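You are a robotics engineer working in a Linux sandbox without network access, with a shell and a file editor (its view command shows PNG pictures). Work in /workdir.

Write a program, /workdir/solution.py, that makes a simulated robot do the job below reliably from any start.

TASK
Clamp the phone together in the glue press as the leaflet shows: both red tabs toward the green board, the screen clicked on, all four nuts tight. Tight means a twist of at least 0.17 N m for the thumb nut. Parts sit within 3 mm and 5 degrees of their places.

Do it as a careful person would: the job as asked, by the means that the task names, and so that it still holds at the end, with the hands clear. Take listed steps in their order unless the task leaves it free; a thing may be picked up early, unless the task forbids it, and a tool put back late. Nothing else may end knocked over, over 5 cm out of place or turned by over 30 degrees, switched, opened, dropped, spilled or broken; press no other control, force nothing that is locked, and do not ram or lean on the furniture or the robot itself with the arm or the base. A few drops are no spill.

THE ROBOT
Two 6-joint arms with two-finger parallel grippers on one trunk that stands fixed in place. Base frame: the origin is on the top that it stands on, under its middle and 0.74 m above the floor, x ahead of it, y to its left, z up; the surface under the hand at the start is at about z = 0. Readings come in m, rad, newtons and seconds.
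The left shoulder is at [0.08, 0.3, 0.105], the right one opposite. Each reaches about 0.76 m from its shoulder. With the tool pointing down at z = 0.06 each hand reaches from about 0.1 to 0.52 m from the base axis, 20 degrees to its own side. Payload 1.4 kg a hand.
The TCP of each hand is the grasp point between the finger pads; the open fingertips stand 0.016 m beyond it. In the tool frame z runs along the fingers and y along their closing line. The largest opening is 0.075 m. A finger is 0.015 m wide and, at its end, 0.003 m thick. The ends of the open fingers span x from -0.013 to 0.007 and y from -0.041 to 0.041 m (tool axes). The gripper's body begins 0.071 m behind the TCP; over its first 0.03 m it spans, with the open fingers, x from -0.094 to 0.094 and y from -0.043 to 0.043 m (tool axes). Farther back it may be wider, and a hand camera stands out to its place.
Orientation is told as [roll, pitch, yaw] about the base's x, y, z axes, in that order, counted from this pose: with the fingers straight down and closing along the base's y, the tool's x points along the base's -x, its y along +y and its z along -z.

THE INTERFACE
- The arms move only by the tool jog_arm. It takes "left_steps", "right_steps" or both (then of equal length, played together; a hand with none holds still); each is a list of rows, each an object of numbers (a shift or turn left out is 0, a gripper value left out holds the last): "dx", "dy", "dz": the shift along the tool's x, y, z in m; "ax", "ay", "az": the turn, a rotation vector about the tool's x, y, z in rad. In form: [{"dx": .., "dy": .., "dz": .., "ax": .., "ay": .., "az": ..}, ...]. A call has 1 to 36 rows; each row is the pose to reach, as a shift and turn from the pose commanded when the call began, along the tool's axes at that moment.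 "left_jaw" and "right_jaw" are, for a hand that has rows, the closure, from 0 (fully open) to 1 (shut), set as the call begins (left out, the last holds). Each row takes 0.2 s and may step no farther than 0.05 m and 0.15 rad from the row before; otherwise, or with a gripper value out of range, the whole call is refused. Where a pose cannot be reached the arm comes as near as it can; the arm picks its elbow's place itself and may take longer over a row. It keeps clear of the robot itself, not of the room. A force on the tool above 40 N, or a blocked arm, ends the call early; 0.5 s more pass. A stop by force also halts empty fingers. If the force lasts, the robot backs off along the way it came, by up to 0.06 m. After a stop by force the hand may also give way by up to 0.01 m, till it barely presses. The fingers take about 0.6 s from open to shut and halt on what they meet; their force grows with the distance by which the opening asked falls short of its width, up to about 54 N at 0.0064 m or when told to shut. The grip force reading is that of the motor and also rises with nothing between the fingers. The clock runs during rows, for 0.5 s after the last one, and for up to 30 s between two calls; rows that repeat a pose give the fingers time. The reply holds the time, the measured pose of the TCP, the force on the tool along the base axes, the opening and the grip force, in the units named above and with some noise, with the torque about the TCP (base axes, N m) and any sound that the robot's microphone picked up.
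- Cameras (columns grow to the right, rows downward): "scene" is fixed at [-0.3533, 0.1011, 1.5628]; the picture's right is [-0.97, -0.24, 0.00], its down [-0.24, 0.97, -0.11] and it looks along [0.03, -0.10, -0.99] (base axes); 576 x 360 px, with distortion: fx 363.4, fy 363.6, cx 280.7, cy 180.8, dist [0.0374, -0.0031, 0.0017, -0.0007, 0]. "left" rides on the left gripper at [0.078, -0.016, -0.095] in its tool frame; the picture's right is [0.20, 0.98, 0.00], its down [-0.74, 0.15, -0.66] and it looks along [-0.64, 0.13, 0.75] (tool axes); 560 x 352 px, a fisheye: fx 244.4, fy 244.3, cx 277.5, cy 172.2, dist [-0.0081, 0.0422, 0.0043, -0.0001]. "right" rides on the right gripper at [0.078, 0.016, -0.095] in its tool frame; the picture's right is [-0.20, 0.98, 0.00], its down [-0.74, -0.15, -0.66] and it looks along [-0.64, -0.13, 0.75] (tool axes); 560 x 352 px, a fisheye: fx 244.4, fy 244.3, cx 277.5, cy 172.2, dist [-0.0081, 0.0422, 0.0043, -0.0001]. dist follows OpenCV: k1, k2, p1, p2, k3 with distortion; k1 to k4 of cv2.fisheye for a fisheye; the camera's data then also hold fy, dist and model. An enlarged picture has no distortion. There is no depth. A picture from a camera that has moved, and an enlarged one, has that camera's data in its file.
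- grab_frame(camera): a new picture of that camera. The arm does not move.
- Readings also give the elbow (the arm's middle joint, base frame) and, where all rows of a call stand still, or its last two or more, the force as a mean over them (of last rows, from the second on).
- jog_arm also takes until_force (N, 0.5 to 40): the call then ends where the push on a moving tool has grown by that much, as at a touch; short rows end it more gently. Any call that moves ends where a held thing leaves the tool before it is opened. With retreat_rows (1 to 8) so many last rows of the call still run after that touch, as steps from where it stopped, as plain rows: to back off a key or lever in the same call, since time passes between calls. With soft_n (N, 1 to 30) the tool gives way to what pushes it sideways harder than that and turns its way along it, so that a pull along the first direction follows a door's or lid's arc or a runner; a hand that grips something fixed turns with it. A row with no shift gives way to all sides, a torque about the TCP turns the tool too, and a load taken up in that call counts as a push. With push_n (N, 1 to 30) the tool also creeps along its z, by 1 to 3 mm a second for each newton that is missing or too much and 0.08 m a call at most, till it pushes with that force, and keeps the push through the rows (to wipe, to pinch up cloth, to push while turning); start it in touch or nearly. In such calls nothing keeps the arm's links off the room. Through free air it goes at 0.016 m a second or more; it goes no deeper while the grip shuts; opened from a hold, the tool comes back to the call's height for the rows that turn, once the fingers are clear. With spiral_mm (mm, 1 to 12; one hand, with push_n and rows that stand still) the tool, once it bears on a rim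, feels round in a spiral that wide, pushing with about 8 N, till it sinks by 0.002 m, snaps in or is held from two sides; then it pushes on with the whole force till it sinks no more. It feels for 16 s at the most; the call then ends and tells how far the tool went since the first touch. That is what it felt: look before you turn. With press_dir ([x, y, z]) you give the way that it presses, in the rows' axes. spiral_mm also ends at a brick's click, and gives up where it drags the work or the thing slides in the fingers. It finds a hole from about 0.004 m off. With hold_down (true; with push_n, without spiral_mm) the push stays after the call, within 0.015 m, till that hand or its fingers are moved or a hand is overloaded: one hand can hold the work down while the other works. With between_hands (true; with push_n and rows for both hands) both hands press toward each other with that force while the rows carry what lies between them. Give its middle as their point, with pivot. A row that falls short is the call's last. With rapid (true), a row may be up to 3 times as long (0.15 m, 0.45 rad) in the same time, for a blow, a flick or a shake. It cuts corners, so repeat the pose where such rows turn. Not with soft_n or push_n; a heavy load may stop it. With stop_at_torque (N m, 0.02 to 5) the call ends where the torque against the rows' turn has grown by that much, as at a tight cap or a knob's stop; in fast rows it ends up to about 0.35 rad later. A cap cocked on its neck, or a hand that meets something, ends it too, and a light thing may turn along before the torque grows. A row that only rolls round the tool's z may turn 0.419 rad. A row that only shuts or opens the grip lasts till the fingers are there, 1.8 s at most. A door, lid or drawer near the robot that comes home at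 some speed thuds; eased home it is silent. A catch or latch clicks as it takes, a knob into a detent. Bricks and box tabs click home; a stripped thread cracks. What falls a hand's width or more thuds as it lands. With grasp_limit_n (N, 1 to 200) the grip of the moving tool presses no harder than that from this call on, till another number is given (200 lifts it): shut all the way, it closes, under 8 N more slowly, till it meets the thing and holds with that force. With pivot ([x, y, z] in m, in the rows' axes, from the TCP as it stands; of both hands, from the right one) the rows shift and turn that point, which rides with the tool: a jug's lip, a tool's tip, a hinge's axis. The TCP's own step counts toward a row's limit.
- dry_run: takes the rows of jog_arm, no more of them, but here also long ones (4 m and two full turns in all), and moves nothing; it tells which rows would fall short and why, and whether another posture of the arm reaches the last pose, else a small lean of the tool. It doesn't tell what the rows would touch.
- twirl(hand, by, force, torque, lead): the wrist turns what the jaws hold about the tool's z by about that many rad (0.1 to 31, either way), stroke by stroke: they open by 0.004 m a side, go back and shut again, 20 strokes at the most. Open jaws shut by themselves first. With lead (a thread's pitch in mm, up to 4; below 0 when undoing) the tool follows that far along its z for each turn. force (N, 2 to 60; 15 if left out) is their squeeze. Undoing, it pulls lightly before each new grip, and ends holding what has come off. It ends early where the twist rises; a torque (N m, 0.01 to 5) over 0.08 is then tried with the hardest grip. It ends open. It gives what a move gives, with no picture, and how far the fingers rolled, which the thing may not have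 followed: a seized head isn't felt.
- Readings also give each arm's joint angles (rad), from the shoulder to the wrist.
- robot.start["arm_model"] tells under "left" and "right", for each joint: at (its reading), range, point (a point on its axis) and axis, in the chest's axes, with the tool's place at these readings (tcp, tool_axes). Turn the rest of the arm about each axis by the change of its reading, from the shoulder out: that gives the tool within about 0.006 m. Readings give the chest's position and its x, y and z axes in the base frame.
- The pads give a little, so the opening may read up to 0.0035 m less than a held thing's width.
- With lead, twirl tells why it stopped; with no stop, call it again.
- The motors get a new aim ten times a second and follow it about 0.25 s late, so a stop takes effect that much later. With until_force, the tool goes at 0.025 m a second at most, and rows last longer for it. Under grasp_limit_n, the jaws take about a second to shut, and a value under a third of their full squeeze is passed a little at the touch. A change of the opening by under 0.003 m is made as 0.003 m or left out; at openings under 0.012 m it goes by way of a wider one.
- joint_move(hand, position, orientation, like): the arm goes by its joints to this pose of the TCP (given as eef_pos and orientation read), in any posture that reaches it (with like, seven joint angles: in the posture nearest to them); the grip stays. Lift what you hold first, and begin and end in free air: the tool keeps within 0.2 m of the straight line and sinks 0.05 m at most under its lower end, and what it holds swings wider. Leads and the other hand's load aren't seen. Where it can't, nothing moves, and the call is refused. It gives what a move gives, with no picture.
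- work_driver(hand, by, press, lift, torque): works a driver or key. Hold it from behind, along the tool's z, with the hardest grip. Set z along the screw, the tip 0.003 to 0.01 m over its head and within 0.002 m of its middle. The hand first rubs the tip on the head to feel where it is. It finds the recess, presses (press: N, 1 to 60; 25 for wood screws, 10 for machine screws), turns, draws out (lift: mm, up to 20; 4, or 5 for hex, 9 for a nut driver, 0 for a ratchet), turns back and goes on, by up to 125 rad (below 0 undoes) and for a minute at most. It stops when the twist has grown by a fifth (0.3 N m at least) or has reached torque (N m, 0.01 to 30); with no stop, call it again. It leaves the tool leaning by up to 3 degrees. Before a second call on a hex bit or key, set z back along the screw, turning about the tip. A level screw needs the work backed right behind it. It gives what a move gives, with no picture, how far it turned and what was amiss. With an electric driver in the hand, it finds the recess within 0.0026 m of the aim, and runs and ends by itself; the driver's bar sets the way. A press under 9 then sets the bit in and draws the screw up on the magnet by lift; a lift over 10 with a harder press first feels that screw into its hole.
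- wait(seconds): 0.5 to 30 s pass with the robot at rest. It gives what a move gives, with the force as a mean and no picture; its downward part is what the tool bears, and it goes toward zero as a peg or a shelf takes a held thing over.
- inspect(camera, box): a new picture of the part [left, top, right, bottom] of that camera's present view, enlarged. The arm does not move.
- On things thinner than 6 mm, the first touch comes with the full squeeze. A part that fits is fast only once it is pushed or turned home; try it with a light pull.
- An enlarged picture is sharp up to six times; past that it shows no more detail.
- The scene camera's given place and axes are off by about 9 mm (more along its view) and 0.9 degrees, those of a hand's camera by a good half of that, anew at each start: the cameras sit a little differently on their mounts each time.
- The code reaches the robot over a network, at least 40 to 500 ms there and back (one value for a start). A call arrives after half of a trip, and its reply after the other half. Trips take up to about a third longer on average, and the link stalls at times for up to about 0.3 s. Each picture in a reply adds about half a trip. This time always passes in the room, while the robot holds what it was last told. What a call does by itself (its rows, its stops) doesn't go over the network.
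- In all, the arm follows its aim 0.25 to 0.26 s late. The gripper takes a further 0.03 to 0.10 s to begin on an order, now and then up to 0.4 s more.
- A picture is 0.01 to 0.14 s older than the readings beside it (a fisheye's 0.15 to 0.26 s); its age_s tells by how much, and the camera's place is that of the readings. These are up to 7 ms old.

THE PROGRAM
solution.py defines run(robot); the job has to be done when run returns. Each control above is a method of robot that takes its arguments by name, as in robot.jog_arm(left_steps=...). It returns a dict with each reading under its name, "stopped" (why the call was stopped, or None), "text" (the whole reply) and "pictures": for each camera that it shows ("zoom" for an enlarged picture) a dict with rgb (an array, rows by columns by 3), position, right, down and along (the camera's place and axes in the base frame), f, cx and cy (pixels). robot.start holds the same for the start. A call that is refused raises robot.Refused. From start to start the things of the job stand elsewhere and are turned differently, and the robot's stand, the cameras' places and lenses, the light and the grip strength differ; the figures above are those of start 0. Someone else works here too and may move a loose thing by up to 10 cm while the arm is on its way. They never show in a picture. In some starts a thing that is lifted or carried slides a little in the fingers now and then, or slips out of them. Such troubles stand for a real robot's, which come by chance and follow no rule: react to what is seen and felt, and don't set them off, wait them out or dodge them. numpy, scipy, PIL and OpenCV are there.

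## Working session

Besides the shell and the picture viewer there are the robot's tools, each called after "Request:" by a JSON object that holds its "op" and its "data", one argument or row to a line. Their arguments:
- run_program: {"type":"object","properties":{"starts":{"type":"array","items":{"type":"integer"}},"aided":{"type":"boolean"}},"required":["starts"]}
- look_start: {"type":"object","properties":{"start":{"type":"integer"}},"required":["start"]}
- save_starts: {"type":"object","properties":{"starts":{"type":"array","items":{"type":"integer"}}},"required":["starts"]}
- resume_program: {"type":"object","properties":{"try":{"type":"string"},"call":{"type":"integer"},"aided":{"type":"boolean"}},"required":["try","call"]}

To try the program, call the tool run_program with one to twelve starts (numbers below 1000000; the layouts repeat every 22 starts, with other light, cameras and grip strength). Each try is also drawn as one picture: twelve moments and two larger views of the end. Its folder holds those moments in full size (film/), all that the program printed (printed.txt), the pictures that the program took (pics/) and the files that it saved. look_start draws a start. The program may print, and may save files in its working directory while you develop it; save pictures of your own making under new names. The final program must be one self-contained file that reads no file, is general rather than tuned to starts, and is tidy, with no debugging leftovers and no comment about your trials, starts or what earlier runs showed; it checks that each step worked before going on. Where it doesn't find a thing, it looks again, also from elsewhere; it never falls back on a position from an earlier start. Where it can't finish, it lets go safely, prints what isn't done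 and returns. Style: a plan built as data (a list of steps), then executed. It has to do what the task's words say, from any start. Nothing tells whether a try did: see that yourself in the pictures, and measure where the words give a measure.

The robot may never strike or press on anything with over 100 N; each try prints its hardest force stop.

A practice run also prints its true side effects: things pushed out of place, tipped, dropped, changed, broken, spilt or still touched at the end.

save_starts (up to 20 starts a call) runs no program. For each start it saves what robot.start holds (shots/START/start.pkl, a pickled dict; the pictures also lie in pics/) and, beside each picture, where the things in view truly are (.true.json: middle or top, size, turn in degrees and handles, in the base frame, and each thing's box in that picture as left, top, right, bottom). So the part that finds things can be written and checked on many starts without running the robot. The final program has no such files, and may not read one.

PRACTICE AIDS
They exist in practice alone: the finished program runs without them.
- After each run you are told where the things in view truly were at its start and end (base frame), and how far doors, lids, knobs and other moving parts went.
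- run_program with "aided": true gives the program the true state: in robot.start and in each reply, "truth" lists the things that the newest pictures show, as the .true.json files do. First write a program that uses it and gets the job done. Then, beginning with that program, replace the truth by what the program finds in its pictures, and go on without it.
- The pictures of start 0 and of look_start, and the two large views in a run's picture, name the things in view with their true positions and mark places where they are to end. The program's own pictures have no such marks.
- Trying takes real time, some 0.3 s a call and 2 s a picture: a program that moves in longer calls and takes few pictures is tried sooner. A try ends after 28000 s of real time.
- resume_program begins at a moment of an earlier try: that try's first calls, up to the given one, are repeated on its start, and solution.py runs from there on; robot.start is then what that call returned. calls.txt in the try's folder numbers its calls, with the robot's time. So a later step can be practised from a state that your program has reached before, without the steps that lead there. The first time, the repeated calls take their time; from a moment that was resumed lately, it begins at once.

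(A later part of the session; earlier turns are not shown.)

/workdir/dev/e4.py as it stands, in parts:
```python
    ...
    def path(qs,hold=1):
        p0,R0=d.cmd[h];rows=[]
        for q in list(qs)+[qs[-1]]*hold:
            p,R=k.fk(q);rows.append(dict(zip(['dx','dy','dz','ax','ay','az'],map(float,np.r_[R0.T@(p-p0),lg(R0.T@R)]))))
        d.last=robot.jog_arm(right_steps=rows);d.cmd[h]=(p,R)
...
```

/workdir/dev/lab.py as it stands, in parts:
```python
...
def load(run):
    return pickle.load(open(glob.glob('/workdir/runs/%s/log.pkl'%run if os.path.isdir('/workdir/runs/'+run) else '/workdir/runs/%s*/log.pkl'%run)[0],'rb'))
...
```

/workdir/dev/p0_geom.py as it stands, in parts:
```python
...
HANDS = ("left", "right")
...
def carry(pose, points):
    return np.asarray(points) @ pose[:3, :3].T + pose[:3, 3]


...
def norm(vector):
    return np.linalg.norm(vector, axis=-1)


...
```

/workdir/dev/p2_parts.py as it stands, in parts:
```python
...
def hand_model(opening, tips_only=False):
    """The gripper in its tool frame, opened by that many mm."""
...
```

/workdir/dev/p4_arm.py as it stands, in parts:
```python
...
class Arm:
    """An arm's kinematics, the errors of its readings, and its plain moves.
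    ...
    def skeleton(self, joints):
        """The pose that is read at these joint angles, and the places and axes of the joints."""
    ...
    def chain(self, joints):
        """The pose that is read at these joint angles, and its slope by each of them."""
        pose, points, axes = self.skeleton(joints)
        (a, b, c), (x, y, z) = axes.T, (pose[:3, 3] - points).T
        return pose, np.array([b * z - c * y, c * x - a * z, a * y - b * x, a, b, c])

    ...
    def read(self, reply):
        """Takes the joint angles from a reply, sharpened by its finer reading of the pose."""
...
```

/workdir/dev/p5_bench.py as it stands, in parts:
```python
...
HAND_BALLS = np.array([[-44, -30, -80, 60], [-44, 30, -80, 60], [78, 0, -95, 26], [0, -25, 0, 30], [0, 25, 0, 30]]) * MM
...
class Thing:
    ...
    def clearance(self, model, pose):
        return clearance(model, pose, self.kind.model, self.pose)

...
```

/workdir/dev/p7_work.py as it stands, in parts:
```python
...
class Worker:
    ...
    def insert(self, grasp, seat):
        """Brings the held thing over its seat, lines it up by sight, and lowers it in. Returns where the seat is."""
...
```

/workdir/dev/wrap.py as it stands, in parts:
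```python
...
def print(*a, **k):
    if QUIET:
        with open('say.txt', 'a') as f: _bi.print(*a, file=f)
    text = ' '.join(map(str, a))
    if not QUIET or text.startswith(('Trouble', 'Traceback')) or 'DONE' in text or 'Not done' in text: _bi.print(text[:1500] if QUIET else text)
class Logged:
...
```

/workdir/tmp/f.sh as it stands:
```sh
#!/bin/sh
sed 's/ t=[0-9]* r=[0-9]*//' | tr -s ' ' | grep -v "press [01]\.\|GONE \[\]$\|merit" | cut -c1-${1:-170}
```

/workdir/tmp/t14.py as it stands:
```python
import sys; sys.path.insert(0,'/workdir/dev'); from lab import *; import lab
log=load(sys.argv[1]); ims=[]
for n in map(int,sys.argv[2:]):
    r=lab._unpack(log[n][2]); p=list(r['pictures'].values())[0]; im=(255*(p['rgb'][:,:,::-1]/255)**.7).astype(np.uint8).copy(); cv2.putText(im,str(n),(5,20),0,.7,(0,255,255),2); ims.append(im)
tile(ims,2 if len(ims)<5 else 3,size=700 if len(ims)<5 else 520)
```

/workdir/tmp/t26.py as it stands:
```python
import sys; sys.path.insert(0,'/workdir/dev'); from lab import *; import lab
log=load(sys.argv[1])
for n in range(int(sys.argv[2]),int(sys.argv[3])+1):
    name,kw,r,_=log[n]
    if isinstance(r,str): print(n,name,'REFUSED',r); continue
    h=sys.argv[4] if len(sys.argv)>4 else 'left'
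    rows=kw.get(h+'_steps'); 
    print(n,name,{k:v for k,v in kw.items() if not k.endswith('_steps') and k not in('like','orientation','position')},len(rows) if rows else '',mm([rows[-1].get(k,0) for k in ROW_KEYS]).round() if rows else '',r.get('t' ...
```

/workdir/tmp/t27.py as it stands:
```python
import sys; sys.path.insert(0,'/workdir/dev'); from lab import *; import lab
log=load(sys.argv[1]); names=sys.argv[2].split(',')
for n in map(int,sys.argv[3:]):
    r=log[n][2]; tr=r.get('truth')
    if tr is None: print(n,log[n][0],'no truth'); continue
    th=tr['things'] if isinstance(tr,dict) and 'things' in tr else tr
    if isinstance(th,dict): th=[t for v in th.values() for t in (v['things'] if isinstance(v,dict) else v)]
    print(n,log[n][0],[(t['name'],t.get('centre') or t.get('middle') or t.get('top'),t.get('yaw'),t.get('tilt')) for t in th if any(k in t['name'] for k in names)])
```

```bash
cd /workdir; grep -h "^Trouble" runs/023_start{0,1,5,6,10,12,14,16,19}/say.txt | sort | uniq -c | sort -rn; for s in 0 1 16; do grep -B3 -A1 "did not get down beside a nut" runs/023_start$s/say.txt | tmp/f.sh 160; done
```

```text
      4 Trouble: the fingers did not get down beside a nut.
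      4 Trouble: the battery does not sit in its place.
      2 Trouble: the end stop is not where it was.
      1 Trouble: the thumb nut could not be fetched.
      1 Trouble: the right arm did not get through.
      1 Trouble: the pressure plate is not in the fingers.
      1 Trouble: the pressure plate does not sit in its place.
      1 Trouble: the fingers did not get down beside the battery.
[#720] wind 1.62 [ 0.04 0. 0.02 -0.01 -0.03 0. 0.03 0.02 -0.01 0.04 0. 0.04 0.03] drag 0.04 0.0228 53.7
[#726] nut 0.88 95 [-0.1 -0.11 0.31 0.01 -0.01 0. ] z 53.1
Trouble: the fingers did not get down beside a nut.
[#728] TROUBLE
--
[#854] wind 0.39 [0.12 0.17 0.15 0.41] drag 0.04 0.0224 53.8
[#860] nut 0.9 97 [ 0.19 -0.3 -0.27 0.01 -0.01 -0. ] z 52.9
Trouble: the fingers did not get down beside a nut.
[#862] TROUBLE
[#978] wind 0.33 [0.3 0.25 0.16 0.29 0.36] drag 0.05 0.0222 51.6
[#984] nut 0.95 103 [ 0.08 -0.27 -0.1 0.01 -0.01 0. ] z 52.4
Trouble: the fingers did not get down beside a nut.
[#986] TROUBLE
[#834] wind 0.84 [0.24 0.31 0.25 0.27 0.26 0.23 0.27 0.25 0.3 0.26 0.31 0.29 0.34] drag 0.05 0.0224 55.7
[#840] nut 0.95 103 [-0.27 0.14 0.06 -0.02 -0.04 0. ] z 52.6
Trouble: the fingers did not get down beside a nut.
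[#842] TROUBLE
```

```bash
cd /workdir; grep -B32 -A6 "could not be fetched" runs/023_start12/say.txt | tmp/f.sh 150; echo; awk '/lay the battery/{f=1} /lay the screen/{f=0} f' runs/023_start0/say.txt | tmp/f.sh 130 | grep -v "print\|settled"
```

```text
[#416] stroke 3.37, 10.5 left 0.0224 [ 0.48 -0.5 0.71] [ 1.46 -0.96 -0.06] [2.0, 1.6, 0.0] [0.11, -0.12, 0.02]
[#420] stroke 3.37, 7.1 left 0.0228 [-0.66 0.02 0.96] [ 1.63 -1.16 -0.08] [1.3, -0.2, 0.4] [0.16, -0.1, 0.03]
[#424] stroke 3.37, 3.8 left 0.0226 [ 0.24 -0.12 1.34] [ 0.93 -0.71 0.5 ] [1.3, 0.3, 1.5] [0.1, -0.15, 0.04]
[#428] stroke 3.37, 0.4 left 0.0224 [-0.3 -0.15 1.06] [ 1.06 -0.81 0.45] [0.0, -0.9, -0.1] [0.16, -0.08, 0.05]
[#432] nut 0.95 103 [-0.28 0.1 0.83 -0.02 -0.01 -0. ] z 54.2
[#436] nut 0.94 97 [-0.24 -0.11 -0.82 -0.01 -0. -0. ] z 53.4
[#439] stroke 0.45, 0.0 left 0.023 [-1.15 0.7 -1.18] [ 0.02 -0.1 -1.29] [-0.1, -2.0, -4.1] [-0.01, 0.09, 0.05]
[#441] ===== screw nut 3 on cpu 188
[#441] sweep left 1
[#441] sweep right 32
[#441] plan right thumb nut direct cost 1.26 hold [ 0. 0. 19.5 0. -0. 180.01] open 0.0376
[#444] plan right thumb nut direct cost 1.26 hold [ 0. 0. 19.5 0. -0. 180.01] open 0.0376
[#446] plan right thumb nut direct cost 1.26 hold [ 0. 0. 19.5 0. -0. 180.01] open 0.0376
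[#448] plan right thumb nut direct cost 1.26 hold [ 0. 0. 19.5 0. -0. 180.01] open 0.0376
[#450] plan right thumb nut direct cost 1.26 hold [ 0. 0. 19.5 0. -0. 180.01] open 0.0376
[#452] plan right thumb nut direct cost 1.26 hold [ 0. 0. 19.5 0. -0. 180.01] open 0.0376
[#454] plan right thumb nut direct cost 1.26 hold [ 0. 0. 19.5 0. -0. 180.01] open 0.0376
[#456] plan right thumb nut direct cost 1.26 hold [ 0. 0. 19.5 0. -0. 180.01] open 0.0376
[#458] plan right thumb nut direct cost 1.26 hold [ 0. 0. 19.5 0. -0. 180.01] open 0.0376
[#460] plan right thumb nut direct cost 1.26 hold [ 0. 0. 19.5 0. -0. 180.01] open 0.0376
Trouble: the thumb nut could not be fetched.
[#462] TROUBLE
[#466] plan right thumb nut direct cost 1.26 hold [ 0. 0. 19.5 0. -0. 180.01] open 0.0376
[#468] plan right thumb nut direct cost 1.26 hold [ 0. 0. 19.5 0. -0. 180.01] open 0.0376

[#99] ===== lay the battery in, its tab toward the board cpu 102
[#99] plan right battery relay to [150. -60. 0. 0. 0. 0.] cost 0.00 hold [ 0. 0. 16.8 0. 0. 0. ] open 0.0501
[#101] things 
[#103] plan left battery relay to [150. -60. 0. 0. -0. 180.01] cost 1.44 hold [ 0. 0. 16.8 0. -0. 180.01] open 0.0501
[#108] close 1.0 156 [-1.26 0.47 -1.07 1.15 -0.63 -0.05] at [109.96 -13.35 1.69 0.53 0.06 86.56] f 884
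[#110] down [-0.22 0.02 0.04 -0.08 -0.05 -0.06] [-0.1, -0.2, 1.7]
[#111] grip 0.0353 26.2 [-0.41 0. -0.63 -0. -0.2 0. ]
[#116] plan right battery direct cost 1.30 hold [ 0. 0. 16.8 0. -0. 180.01] open 0.0501
[#122] close 1.0 170 [-0.51 0.04 -0.46 -0.44 2.09 -0.07] at [ 149.72 -57.52 1.18 -0.73 -0.18 -179.8 ] f 927
[#124] down [ 1.29 0.02 0.78 0.32 0.02 -0.33] [0.8, 0.6, 7.0]
[#125] grip 0.0353 26.2 [-0.93 0. -0.95 0. 0.06 0. ]
[#129] load 0 0.98 64 [ 0.31 -0.03 -0.14 0.01 0.41 0.26]
[#129] off [ 0.49 -1.45 0.51 0.42 -0.29 0.44]
[#134] load 2 0.61 55 [-0.38 0.14 -4.13 -0.04 -8.4 0.27]
[#134] load 0 1.0 40 [ 0.36 -0.03 -0.19 0.06 0.46 0.26]
[#134] off [-0.18 0.91 0.75 0.04 0.1 -0.03]
[#135] lowered 0.0 [-0.74 0.68 0.48 0.04 0.2 0.05] [1.0, 0.9, 3.8]
[#136] felt [-0.41 -0.33 0.65 -0.16 0.09 -0.08] [1.1, 1.7, 5.0]
[#143] seat battery 1.0 40 [ 1.02 -1.95 1.83 -1.42 -0.76 0.32]
Trouble: the battery does not sit in its place.
[#143] TROUBLE
[#147] plan right battery direct cost 2.52 hold [ 0. 0. 16.8 0. -0. 180.01] open 0.0431
[#151] close 1.0 40 [-0.14 0.66 -1.23 1.04 0.69 0.12] at [267.24 -79.8 22.1 -0.24 -0.35 -89.44] f 933
[#153] down [-0.46 -0.52 -0.92 0.15 0.01 -0.04] [0.1, 0.8, 0.1]
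[#154] grip 0.035 26.7 [ 0.38 0. 0.42 0. -0.16 0. ]
[#158] load 1 0.97 68 [ 0.81 -0.04 0.07 0.04 0.33 0.2 ]
[#158] off [-0.94 0.25 -0.06 0.45 -0.01 0.16]
[#163] load 0 0.95 59 [ 0.9 -0.03 -0.08 0.04 0.46 0.21]
[#163] off [-0.72 -0.91 -0.15 -0.04 -0.15 0.06]
[#164] lowered 0.0 [ 0.29 0.56 1.61 -0.17 -0.43 0.18] [2.2, 2.5, 13.2]
[#165] felt [ 0.2 -1.31 -0.7 -0.31 -0.22 0.06] [1.3, 2.1, 5.2]
[#172] seat battery 1.0 40 [ 0.75 -2.58 1.98 -1.54 -0.6 -0.07]
Trouble: the battery does not sit in its place.
[#172] TROUBLE
[#177] plan right battery direct cost 2.43 hold [ 0. 0. 16.8 0. -0. 180.01] open 0.0431
[#181] close 1.0 40 [ 0.18 0.15 -1.32 1.21 0.62 0.01] at [267.28 -80.94 22.16 -0.28 -0.25 -89.93] f 934
[#183] down [ 0.12 0.75 0.54 0.16 -0.06 0.04] [-1.2, 0.0, 0.8]
[#184] grip 0.0353 20.5 [-1.15 0. -1.04 0. -0.2 0. ]
[#188] load 0 0.97 61 [ 0.4 -0.05 -0.05 -0.01 0.44 0.03]
[#188] off [-1.78 0.07 0.41 0.26 0.14 0.25]
[#193] load 0 0.94 59 [ 0.46 -0.02 -0.12 -0.07 0.5 0.03]
[#193] off [ 0.53 -1.27 0.36 -0.03 -0.06 -0.18]
[#198] load 2 0.6 52 [-0.32 0.15 -3.5 0.19 -7.84 -0.03]
[#198] load 0 1.0 40 [ 0.42 -0.04 -0.07 -0.01 0.29 0.04]
[#198] off [ 1.1 0.7 0.86 -0.18 0.01 0.02]
[#202] load 2 0.6 53 [-0.32 0.19 -3.52 0.19 -7.87 -0.18]
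[#202] load 0 1.0 40 [ 0.41 -0.07 -0.03 -0.01 0.27 0.08]
[#202] off [-0.07 0.85 0.23 0.25 -0.15 0.12]
[#203] lowered 0.0 [-0.12 -0.48 1.84 -0.03 -0.03 0.08] [1.4, 2.2, 11.9]
[#204] felt [-0.75 -0.11 0.38 -0.1 -0.45 0.1 ] [2.9, 2.2, 6.5]
[#211] seat battery 1.0 40 [-0.22 -1.16 1.99 -1.64 -0.61 -0.24]
Trouble: the battery does not sit in its place.
[#211] TROUBLE
[#215] plan right battery direct cost 2.26 hold [ 0. 0. 16.8 0. -0. 180.01] open 0.0431
[#219] close 1.0 40 [-0.1 0.62 -1.45 1.19 0.5 0.14] at [266.03 -79.06 22.04 -0.27 -0.44 -89.97] f 926
[#221] down [-0.38 -0.07 -0.44 -0.04 0.15 -0.01] [0.1, 0.2, 0.9]
[#222] grip 0.035 26.4 [ 0.78 0. -0.54 0. 0.17 0. ]
[#226] load 0 0.97 61 [ 0.72 -0.06 -0. 0.07 0.23 0.08]
[#226] off [ 0.8 -0.26 0.81 0.06 -0.03 -0.2 ]
[#231] load 2 0.6 53 [ 0.01 0.19 -4.01 0.01 -8.65 -0.06]
[#231] load 1 0.49 54 [ 6.99 -0.62 -14.47 0.08 0.87 0.05]
[#231] load 0 1.0 40 [ 0.77 -0.06 -0.1 0.07 0.31 0.08]
[#231] off [-0.34 0.38 1.2 -0.03 -0.15 0.09]
[#232] lowered 0.0 [-0.43 -0.26 0.56 -0.28 -0.17 0.21] [-0.1, 0.7, 3.6]
[#233] felt [-0.44 -0.29 0.18 -0.14 0.11 -0.07] [1.7, 1.9, 4.4]
[#240] seat battery 1.0 40 [ 0.31 -1.1 2.11 -1.74 -0.54 -0.5 ]
```

```bash
cd /workdir; python tmp/t27.py 023_start0 "battery,body" 135 136 143 172 211 240 247 | tr -d "'"; sed -n '/#240 /,/lay the screen/p' runs/023_start0/say.txt | tmp/f.sh | head; python tmp/t26.py 023_start0 724 728 right | cut -c1-220;  python tmp/t26.py 023_start1 982 986 right | cut -c1-220; python tmp/t26.py 023_start16 838 842 right | cut -c1-220; python tmp/t14.py 023_start12 444 466 468 470 ; python tmp/t27.py 023_start12 nut 444 | tr -d "'"
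```

```text
135 jog_arm [(open phone body, [0.264, -0.09, 0.023], -90.0, 0), (slim battery, [0.264, -0.079, 0.024], -90.0, 0)]
136 jog_arm [(open phone body, [0.264, -0.09, 0.023], -90.0, 0), (slim battery, [0.264, -0.08, 0.024], -90.0, 0)]
143 inspect [(open phone body, [0.265, -0.09, 0.023], -90.0, 0), (slim battery, [0.265, -0.08, 0.024], -89.0, 0)]
172 inspect [(open phone body, [0.265, -0.091, 0.023], -90.0, 0), (slim battery, [0.265, -0.081, 0.024], -90.0, 0)]
211 inspect [(open phone body, [0.264, -0.091, 0.023], -90.0, 0), (slim battery, [0.264, -0.079, 0.024], -90.0, 0)]
240 inspect [(open phone body, [0.264, -0.09, 0.023], -90.0, 0), (slim battery, [0.264, -0.079, 0.024], -90.0, 0)]
247 jog_arm [(open phone body, [0.264, -0.09, 0.023], -90.0, 0), (slim battery, [0.264, -0.079, 0.024], -90.0, 0)]
[#240] print 0.91 1.0 [ 0.18 -0.52 0.61 -1.56 -0.25 -0.19]
[#240] seat battery 1.0 40 [ 0.31 -1.1 2.11 -1.74 -0.54 -0.5 ]
[#240] ===== lay the screen on, its tab toward the board cpu 187
[#240] plan right screen direct cost 1.73 hold [ 4.94 -0. 15.26 28.16 -0. 177.8 ] open 0.07210000000000001
[#245] close 0.99 261 [ 0.81 -0.33 2.68 0.43 -0.14 0.09] at [337.03 122.31 14.51 0.75 0.07 -90.62] f 563
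[#247] down [ 1.51 -0.96 0.59 0.04 -0.14 -0.12] [3.3, 3.7, 0.0]
[#248] grip 0.0574 16.2 [ 2.82 0. 0.04 -0. 0.74 0. ]
[#252] load 0 0.97 187 [-2.7 -0.14 -1.46 0.03 -0.65 0.19]
[#252] off [-0.21 -1.11 -0.81 -0.16 -0.32 0.46]
[#255] settled [ 0.38 -0.81 0.62 0.11 0.07 -0.01]
724 jog_arm {'right_jaw': 0.4933333333333333} 15 [ 14. -67.  14.   0.   0. -76.] 1726.7 [0.218, -0.1265, 0.0915] [-0.009, 0.014, 1.518] 0.0376 [0.4, 1.6, 0.4] None
725 grab_frame {'camera': 'right'}   None None None None None None
726 inspect {'camera': 'right', 'box': [121, 113, 308, 129]}   None None None None None None
727 jog_arm {'until_force': 14.0} 7 [-0. -0. 19. -0. -0. -0.] 1730.3 [0.2169, -0.1281, 0.0714] [-0.011, 0.01, 1.529] 0.0376 [0.3, -1.0, 0.1] None
728 jog_arm {'until_force': 14.0} 3 [ 1.  1. -2. -0.  0.  0.] 1731.7 [0.2164, -0.1286, 0.0718] [-0.007, 0.017, 1.529] 0.0376 [-1.0, -2.0, -0.7] None
982 jog_arm {'right_jaw': 0.4933333333333333} 9 [-101.  -68.   10.    0.    0.  -17.] 2081.4 [0.314, -0.0652, 0.0934] [0.038, 0.009, 1.54] 0.0382 [0.0, 0.4, 0.6] None
983 grab_frame {'camera': 'right'}   None None None None None None
984 inspect {'camera': 'right', 'box': [232, 73, 427, 89]}   None None None None None None
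985 jog_arm {'until_force': 14.0} 8 [-2.  1. 21. -0. -0. -0.] 2085.0 [0.3126, -0.0628, 0.0711] [0.042, 0.012, 1.545] 0.0382 [0.6, 0.4, 1.2] None
986 jog_arm {'until_force': 14.0} 3 [ 0. -2. -3.  1.  0. -0.] 2086.4 [0.3144, -0.0618, 0.0725] [0.036, 0.007, 1.546] 0.0382 [-1.1, -0.8, -0.4] None
838 jog_arm {'left_jaw': 0.4933333333333333}   1911.2 [0.1615, -0.4589, 0.1133] [-0.004, 0.263, -0.996] 0.0746 [-0.1, -0.2, -0.3] None
839 grab_frame {'camera': 'left'}   None None None None None None
840 inspect {'camera': 'left', 'box': [214, 131, 363, 147]}   None None None None None None
841 jog_arm {'until_force': 14.0}   1915.2 [0.1615, -0.4589, 0.1133] [-0.004, 0.263, -0.996] 0.0746 [0.8, 0.3, -0.4] None
842 jog_arm {'until_force': 14.0}   1916.6 [0.1615, -0.4589, 0.1133] [-0.004, 0.263, -0.996] 0.0746 [-0.1, -0.7, -1.1] None
444 grab_frame [(thumb nut, [0.186, -0.067, 0.007], -102.0, 0), (thumb nut, [0.218, -0.054, 0.061], -81.0, 0), (thumb nut, [0.312, -0.126, 0.061], 26.0, 0)]
```

View /workdir/tmp/a.png

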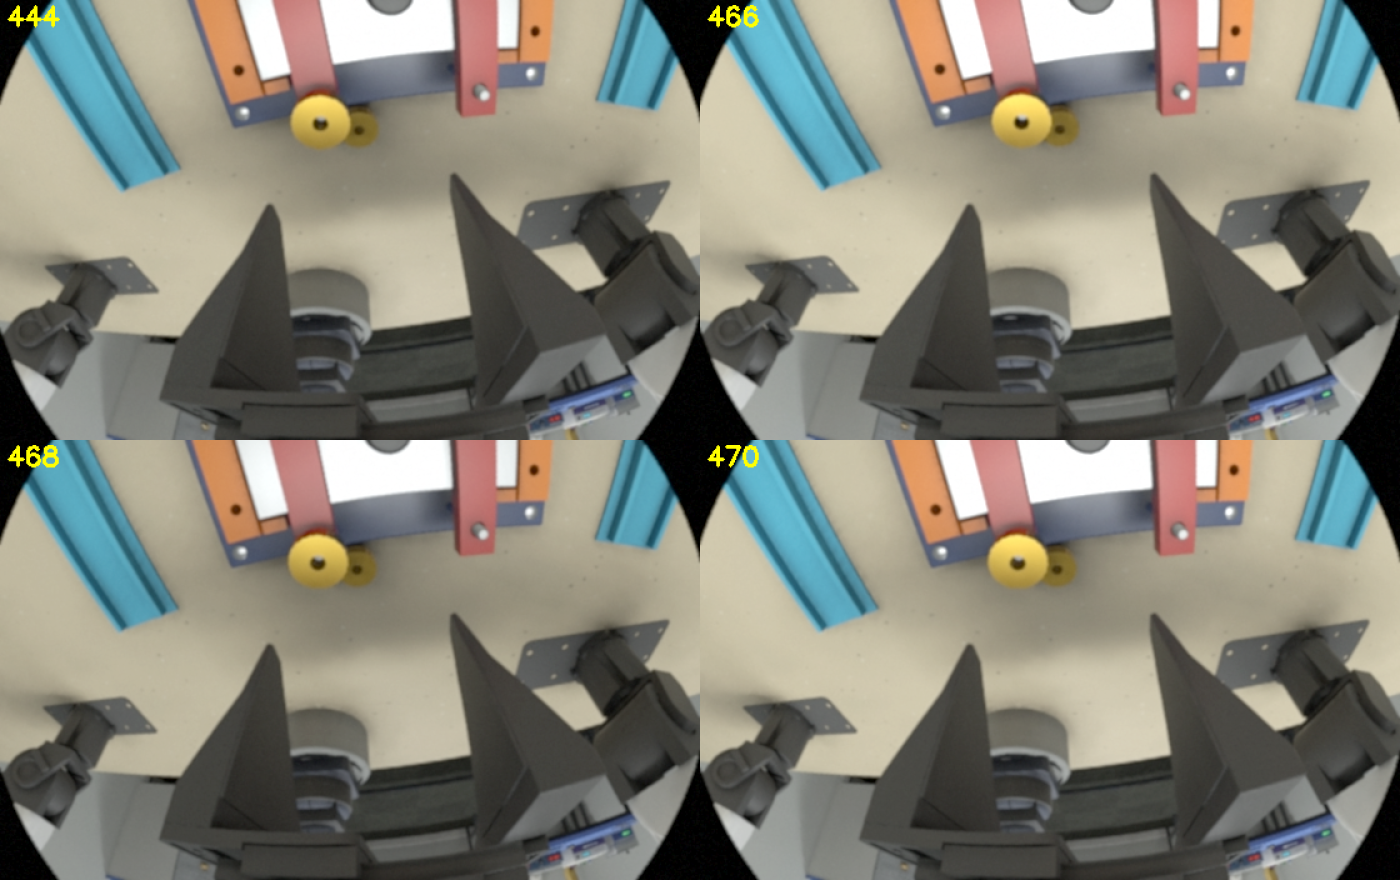

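```bash
cd /workdir; cat tmp/t45.py; grep -B1 "seat battery" runs/023_start*/say.txt | grep -v "^--" | sed 's/runs.023_//; s/.say.txt.\[#\([0-9]*\)[^]]*\]/ \1/' | tr -s ' ' | cut -c1-110; grep -h "seat pressure" runs/023_start*/say.txt | tmp/f.sh | head -20
```

```text
import sys; sys.path.insert(0,'/workdir/dev'); from lab import *; import lab, re
for d in sorted(glob.glob('/workdir/runs/%s_start*/'%sys.argv[1])):
    log=pickle.load(open(d+'log.pkl','rb')); txt=open(d+'say.txt').read(); out=[]
    for m in re.finditer(r'\[#(\d+) .*?\]   seat (pad|pressure plate|screen|phone body) \S+ \d+ \[(.*?)\]',txt):
        n=int(m[1]); t=true_at(log,n,{'pad':'press pad','phone body':'open phone'}.get(m[2],m[2])); v=np.array(m[3].split(),float)
        out.append('%s seen(%.1f %.1f) true(%d %d)'%(m[2][:5],v[0],v[1],round(t['centre'][0]*1e3-265),round(wrapped(t['centre'][1]*1e3-10,50))) if t else '?')
    print(d[-9:],*out[:6],sep=' | ')
start0 143 print 0.9 1.0 [ 0.19 -0.46 0.57 -1.4 -0.38 -0.17]
start0 143 seat battery 1.0 40 [ 1.02 -1.95 1.83 -1.42 -0.76 0.32]
start0 172 print 0.9 1.0 [ 0.15 -0.58 0.84 -1.51 -0.23 -0.15]
start0 172 seat battery 1.0 40 [ 0.75 -2.58 1.98 -1.54 -0.6 -0.07]
start0 211 print 0.91 1.0 [ 0.14 -0.53 0.67 -1.63 -0.31 -0.06]
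start0 211 seat battery 1.0 40 [-0.22 -1.16 1.99 -1.64 -0.61 -0.24]
start0 240 print 0.91 1.0 [ 0.18 -0.52 0.61 -1.56 -0.25 -0.19]
start0 240 seat battery 1.0 40 [ 0.31 -1.1 2.11 -1.74 -0.54 -0.5 ]
start1 141 print 0.93 1.0 [ 0.07 -0.62 -1.3 -0.57 0.08 -0.15]
start1 141 seat battery 1.0 40 [ 0.92 -1. 1.59 -0.98 -0.27 0.06]
start1 179 print 0.94 1.0 [ 0.06 -0.38 -0.39 1.11 -0.02 -0.1 ]
start1 179 seat battery 1.0 40 [ 1.1 -0.02 0.35 1.13 -0.26 -0.07]
start10 155 print 0.94 1.0 [-0.06 0.06 0.32 1.83 -0.76 0.29]
start10 155 seat battery 1.0 40 [ 0.24 0.43 0.73 1.94 -0.85 0.19]
start11 155 print 0.92 1.0 [-0.02 -0.01 0.18 1.35 0.07 0.08]
start11 155 seat battery 1.0 40 [ 0.5 -0.34 0.44 1.51 -0. -0.18]
start12 141 print 0.95 1.0 [ 0.12 -0.42 -0.49 -0.01 -0.06 0.02]
start12 141 seat battery 1.0 40 [ 1.24 -0.59 0.09 0.13 -0.16 0.55]
start14 168 print 0.97 1.0 [-0.09 -0.28 0.65 -0.24 -0.13 -0.11]
start14 168 seat battery 1.0 40 [ 0.61 0.32 0.36 -0.56 -0.32 -0.2 ]
start16 137 print 0.93 1.0 [-0.17 -0.36 0.36 -0.63 -0.16 -0.06]
start16 137 seat battery 1.0 40 [-0.29 -0.26 0.75 -0.79 -0.07 0.03]
start17 156 print 0.95 1.0 [ 0.11 -0.32 -0.12 0.3 0.03 0.06]
start17 156 seat battery 1.0 40 [-0.39 0.04 0.38 0.35 -0.13 0.14]
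start19 143 print 0.95 1.0 [ 0.31 -0.52 -1.15 -0.48 -0.77 0.13]
start19 143 seat battery 1.0 40 [ 0.28 -0.04 -0.43 -0.38 -0.96 0.16]
start5 166 print 0.94 1.0 [ 0.03 -0.49 -0.5 1.37 0.04 0.08]
start5 166 seat battery 1.0 40 [ 0.94 0.14 0.55 1.32 -0.26 0.18]
start6 141 print 0.94 1.0 [-0. -0.02 0.16 1.83 -0.42 0.18]
start6 141 seat battery 1.0 40 [ 1.12 0.71 0.49 1.94 -0.37 0.18]
start7 140 print 0.8 1.0 [ 0.25 -0.25 -0.34 0.24 -2.73 -0.33]
start7 140 seat battery 1.0 40 [-3.88 -3.56 2.15 -0.89 1.53 -0.08]
start7 168 print 0.84 1.0 [-0.14 -0.12 0.35 -0.42 -0.59 0.5 ]
start7 168 seat battery 1.0 40 [-1.19 1.07 0.97 -0.58 -0.68 0.5 ]
[#321] seat pressure plate 0.94 264 [ 0. 0.77 0.51 -0.35 -0.45 -0.12]
[#1150] seat pressure plate 0.98 196 [ 0.01 0.18 0.23 0.32 -0.54 -0.46]
[#267] seat pressure plate 0.99 270 [-1.27 -0.97 0.03 0.38 -0.53 0.03]
[#1082] seat pressure plate 0.99 195 [ 0.13 1.75 0.05 0.3 -0.48 2.12]
[#247] seat pressure plate 0.94 265 [-0.83 -0.16 -0.08 -0.19 -0.44 -0.21]
[#971] seat pressure plate 1.0 200 [-1.07 -0.4 -0.28 0.22 -0.41 0.27]
[#227] seat pressure plate 0.97 275 [ 0.55 2.58 -0.56 0.53 -0.58 -0.38]
[#258] seat pressure plate 0.94 263 [-0.43 -0.36 -0.15 0.12 -0.31 -0.09]
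[#1069] seat pressure plate 0.96 193 [-1. 0.6 0.13 0.44 -0.25 0.26]
[#287] seat pressure plate 0.93 255 [ 0.47 -0.35 -0.54 0.21 0.8 -0.1 ]
[#229] seat pressure plate 0.88 238 [-0.65 -0.69 -0.21 -0.06 0.73 0.08]
[#1013] seat pressure plate 0.99 200 [-1.72 0.23 -0.57 -0.19 -0.14 0.45]
[#238] seat pressure plate 0.98 277 [-0.89 0.27 -0.39 0.03 -0.42 0.18]
[#3494] seat pressure plate 0.9 186 [ 4.86 -2.7 -0.24 -0.22 -0.35 -3.51]
[#3497] seat pressure plate 0.92 198 [ 5.11 -2.95 -0.67 -0.28 -0.31 -3.55]
[#3504] seat pressure plate 0.92 200 [ 5.1 -2.95 -0.63 -0.26 -0.3 -3.53]
[#3507] seat pressure plate 0.91 191 [ 4.82 -2.69 -0.15 -0.17 -0.29 -3.52]
[#3510] seat pressure plate 0.92 201 [ 5.06 -2.89 -0.54 -0.2 -0.26 -3.52]
[#3517] seat pressure plate 0.92 202 [ 5.06 -2.91 -0.61 -0.25 -0.3 -3.54]
[#3520] seat pressure plate 0.9 187 [ 4.84 -2.67 -0.13 -0.17 -0.26 -3.52]
```

```bash
cd /workdir; rm -rf tmp/dev_bak4; cp -r dev tmp/dev_bak4; cat dev/ed.py; cat > tmp/t52.py <<'E'
import sys; sys.path.insert(0,'/workdir/dev'); from lab import *; import lab
log=load('023_start7'); R=Logged(None,log,None); lab.ROBOT=R
arms=[Arm(R,h,[]) for h in HANDS]
for n in range(270,len(log)):
    r=log[n][2]
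    if isinstance(r,str) or log[n][0]!='jog_arm' or not ('other arm' in r['text'] or 'leant' in r['text']): continue
    B=[]
    for a in arms:
        a.read(r); tool,p,_=a.skeleton(a.joints); B.append((np.vstack([p[3:],carry(tool,HAND_BALLS[:,:3])]),p))
    rad=np.r_[[0.075]*3,HAND_BALLS[:,3]]; d=norm(B[0][0][:,None]-B[1][0])-rad[:,None]-rad
    i,j=np.unravel_index(d.argmin(),d.shape)
    print(n,round(d.min()*1e3),i,j,'hand only',round(d[3:,3:].min()*1e3),'models',round(1e3*clearance(hand_model(75),arms[0].chain(arms[0].joints)[0],hand_model(75),arms[1].chain(arms[1].joints)[0])),'leant' in r['text'], r['left_eef_pos'],r['left_orientation'])
E
python tmp/t52.py
```

```text
def sub(path, a, b, n=1):
    path='/workdir/dev/'+path; s=open(path).read(); assert a in s, (path,a); open(path,'w').write(s.replace(a,b) if n==0 else s.replace(a,b,n))
275 -40 5 4 hand only -40 models -5 False [0.3223, -0.0858, 0.1021] [-0.012, 0.075, 0.805]
278 -40 1 1 hand only -39 models -4 False [0.3218, -0.0865, 0.1029] [-0.014, 0.075, 0.801]
289 -40 1 1 hand only -36 models -7 True [0.3172, -0.0879, 0.1022] [-0.098, 0.03, 0.813]
292 -40 1 1 hand only -36 models -7 True [0.3156, -0.0879, 0.1029] [-0.096, 0.03, 0.815]
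325 -41 5 4 hand only -41 models -5 False [0.321, -0.0888, 0.1004] [-0.01, 0.093, 0.801]
328 -41 1 1 hand only -41 models -5 False [0.3209, -0.0891, 0.1015] [-0.012, 0.093, 0.798]
339 -40 1 1 hand only -35 models -6 True [0.3164, -0.0893, 0.1049] [-0.108, 0.028, 0.806]
342 -40 1 1 hand only -36 models -7 True [0.3157, -0.0892, 0.105] [-0.105, 0.03, 0.813]
357 -38 1 1 hand only -29 models -13 True [0.3372, -0.0712, 0.1027] [-0.075, -0.104, 0.71]
360 -38 1 1 hand only -29 models -13 True [0.3367, -0.0702, 0.1033] [-0.07, -0.105, 0.71]
372 -40 1 1 hand only -39 models -5 False [0.3226, -0.0864, 0.1024] [-0.007, 0.08, 0.8]
375 -41 1 1 hand only -39 models -4 False [0.3215, -0.0861, 0.1025] [-0.005, 0.08, 0.797]
386 -43 1 1 hand only -34 models -6 True [0.3098, -0.0957, 0.1038] [-0.11, 0.064, 0.81]
389 -44 1 1 hand only -33 models -6 True [0.3079, -0.095, 0.1042] [-0.101, 0.063, 0.814]
404 -42 1 1 hand only -35 models -6 True [0.3124, -0.0936, 0.1039] [-0.121, 0.047, 0.808]
413 -39 1 1 hand only -36 models -6 True [0.3225, -0.0867, 0.1038] [-0.101, 0.024, 0.803]
416 -39 1 1 hand only -36 models -6 True [0.3211, -0.0869, 0.1045] [-0.096, 0.025, 0.805]
```

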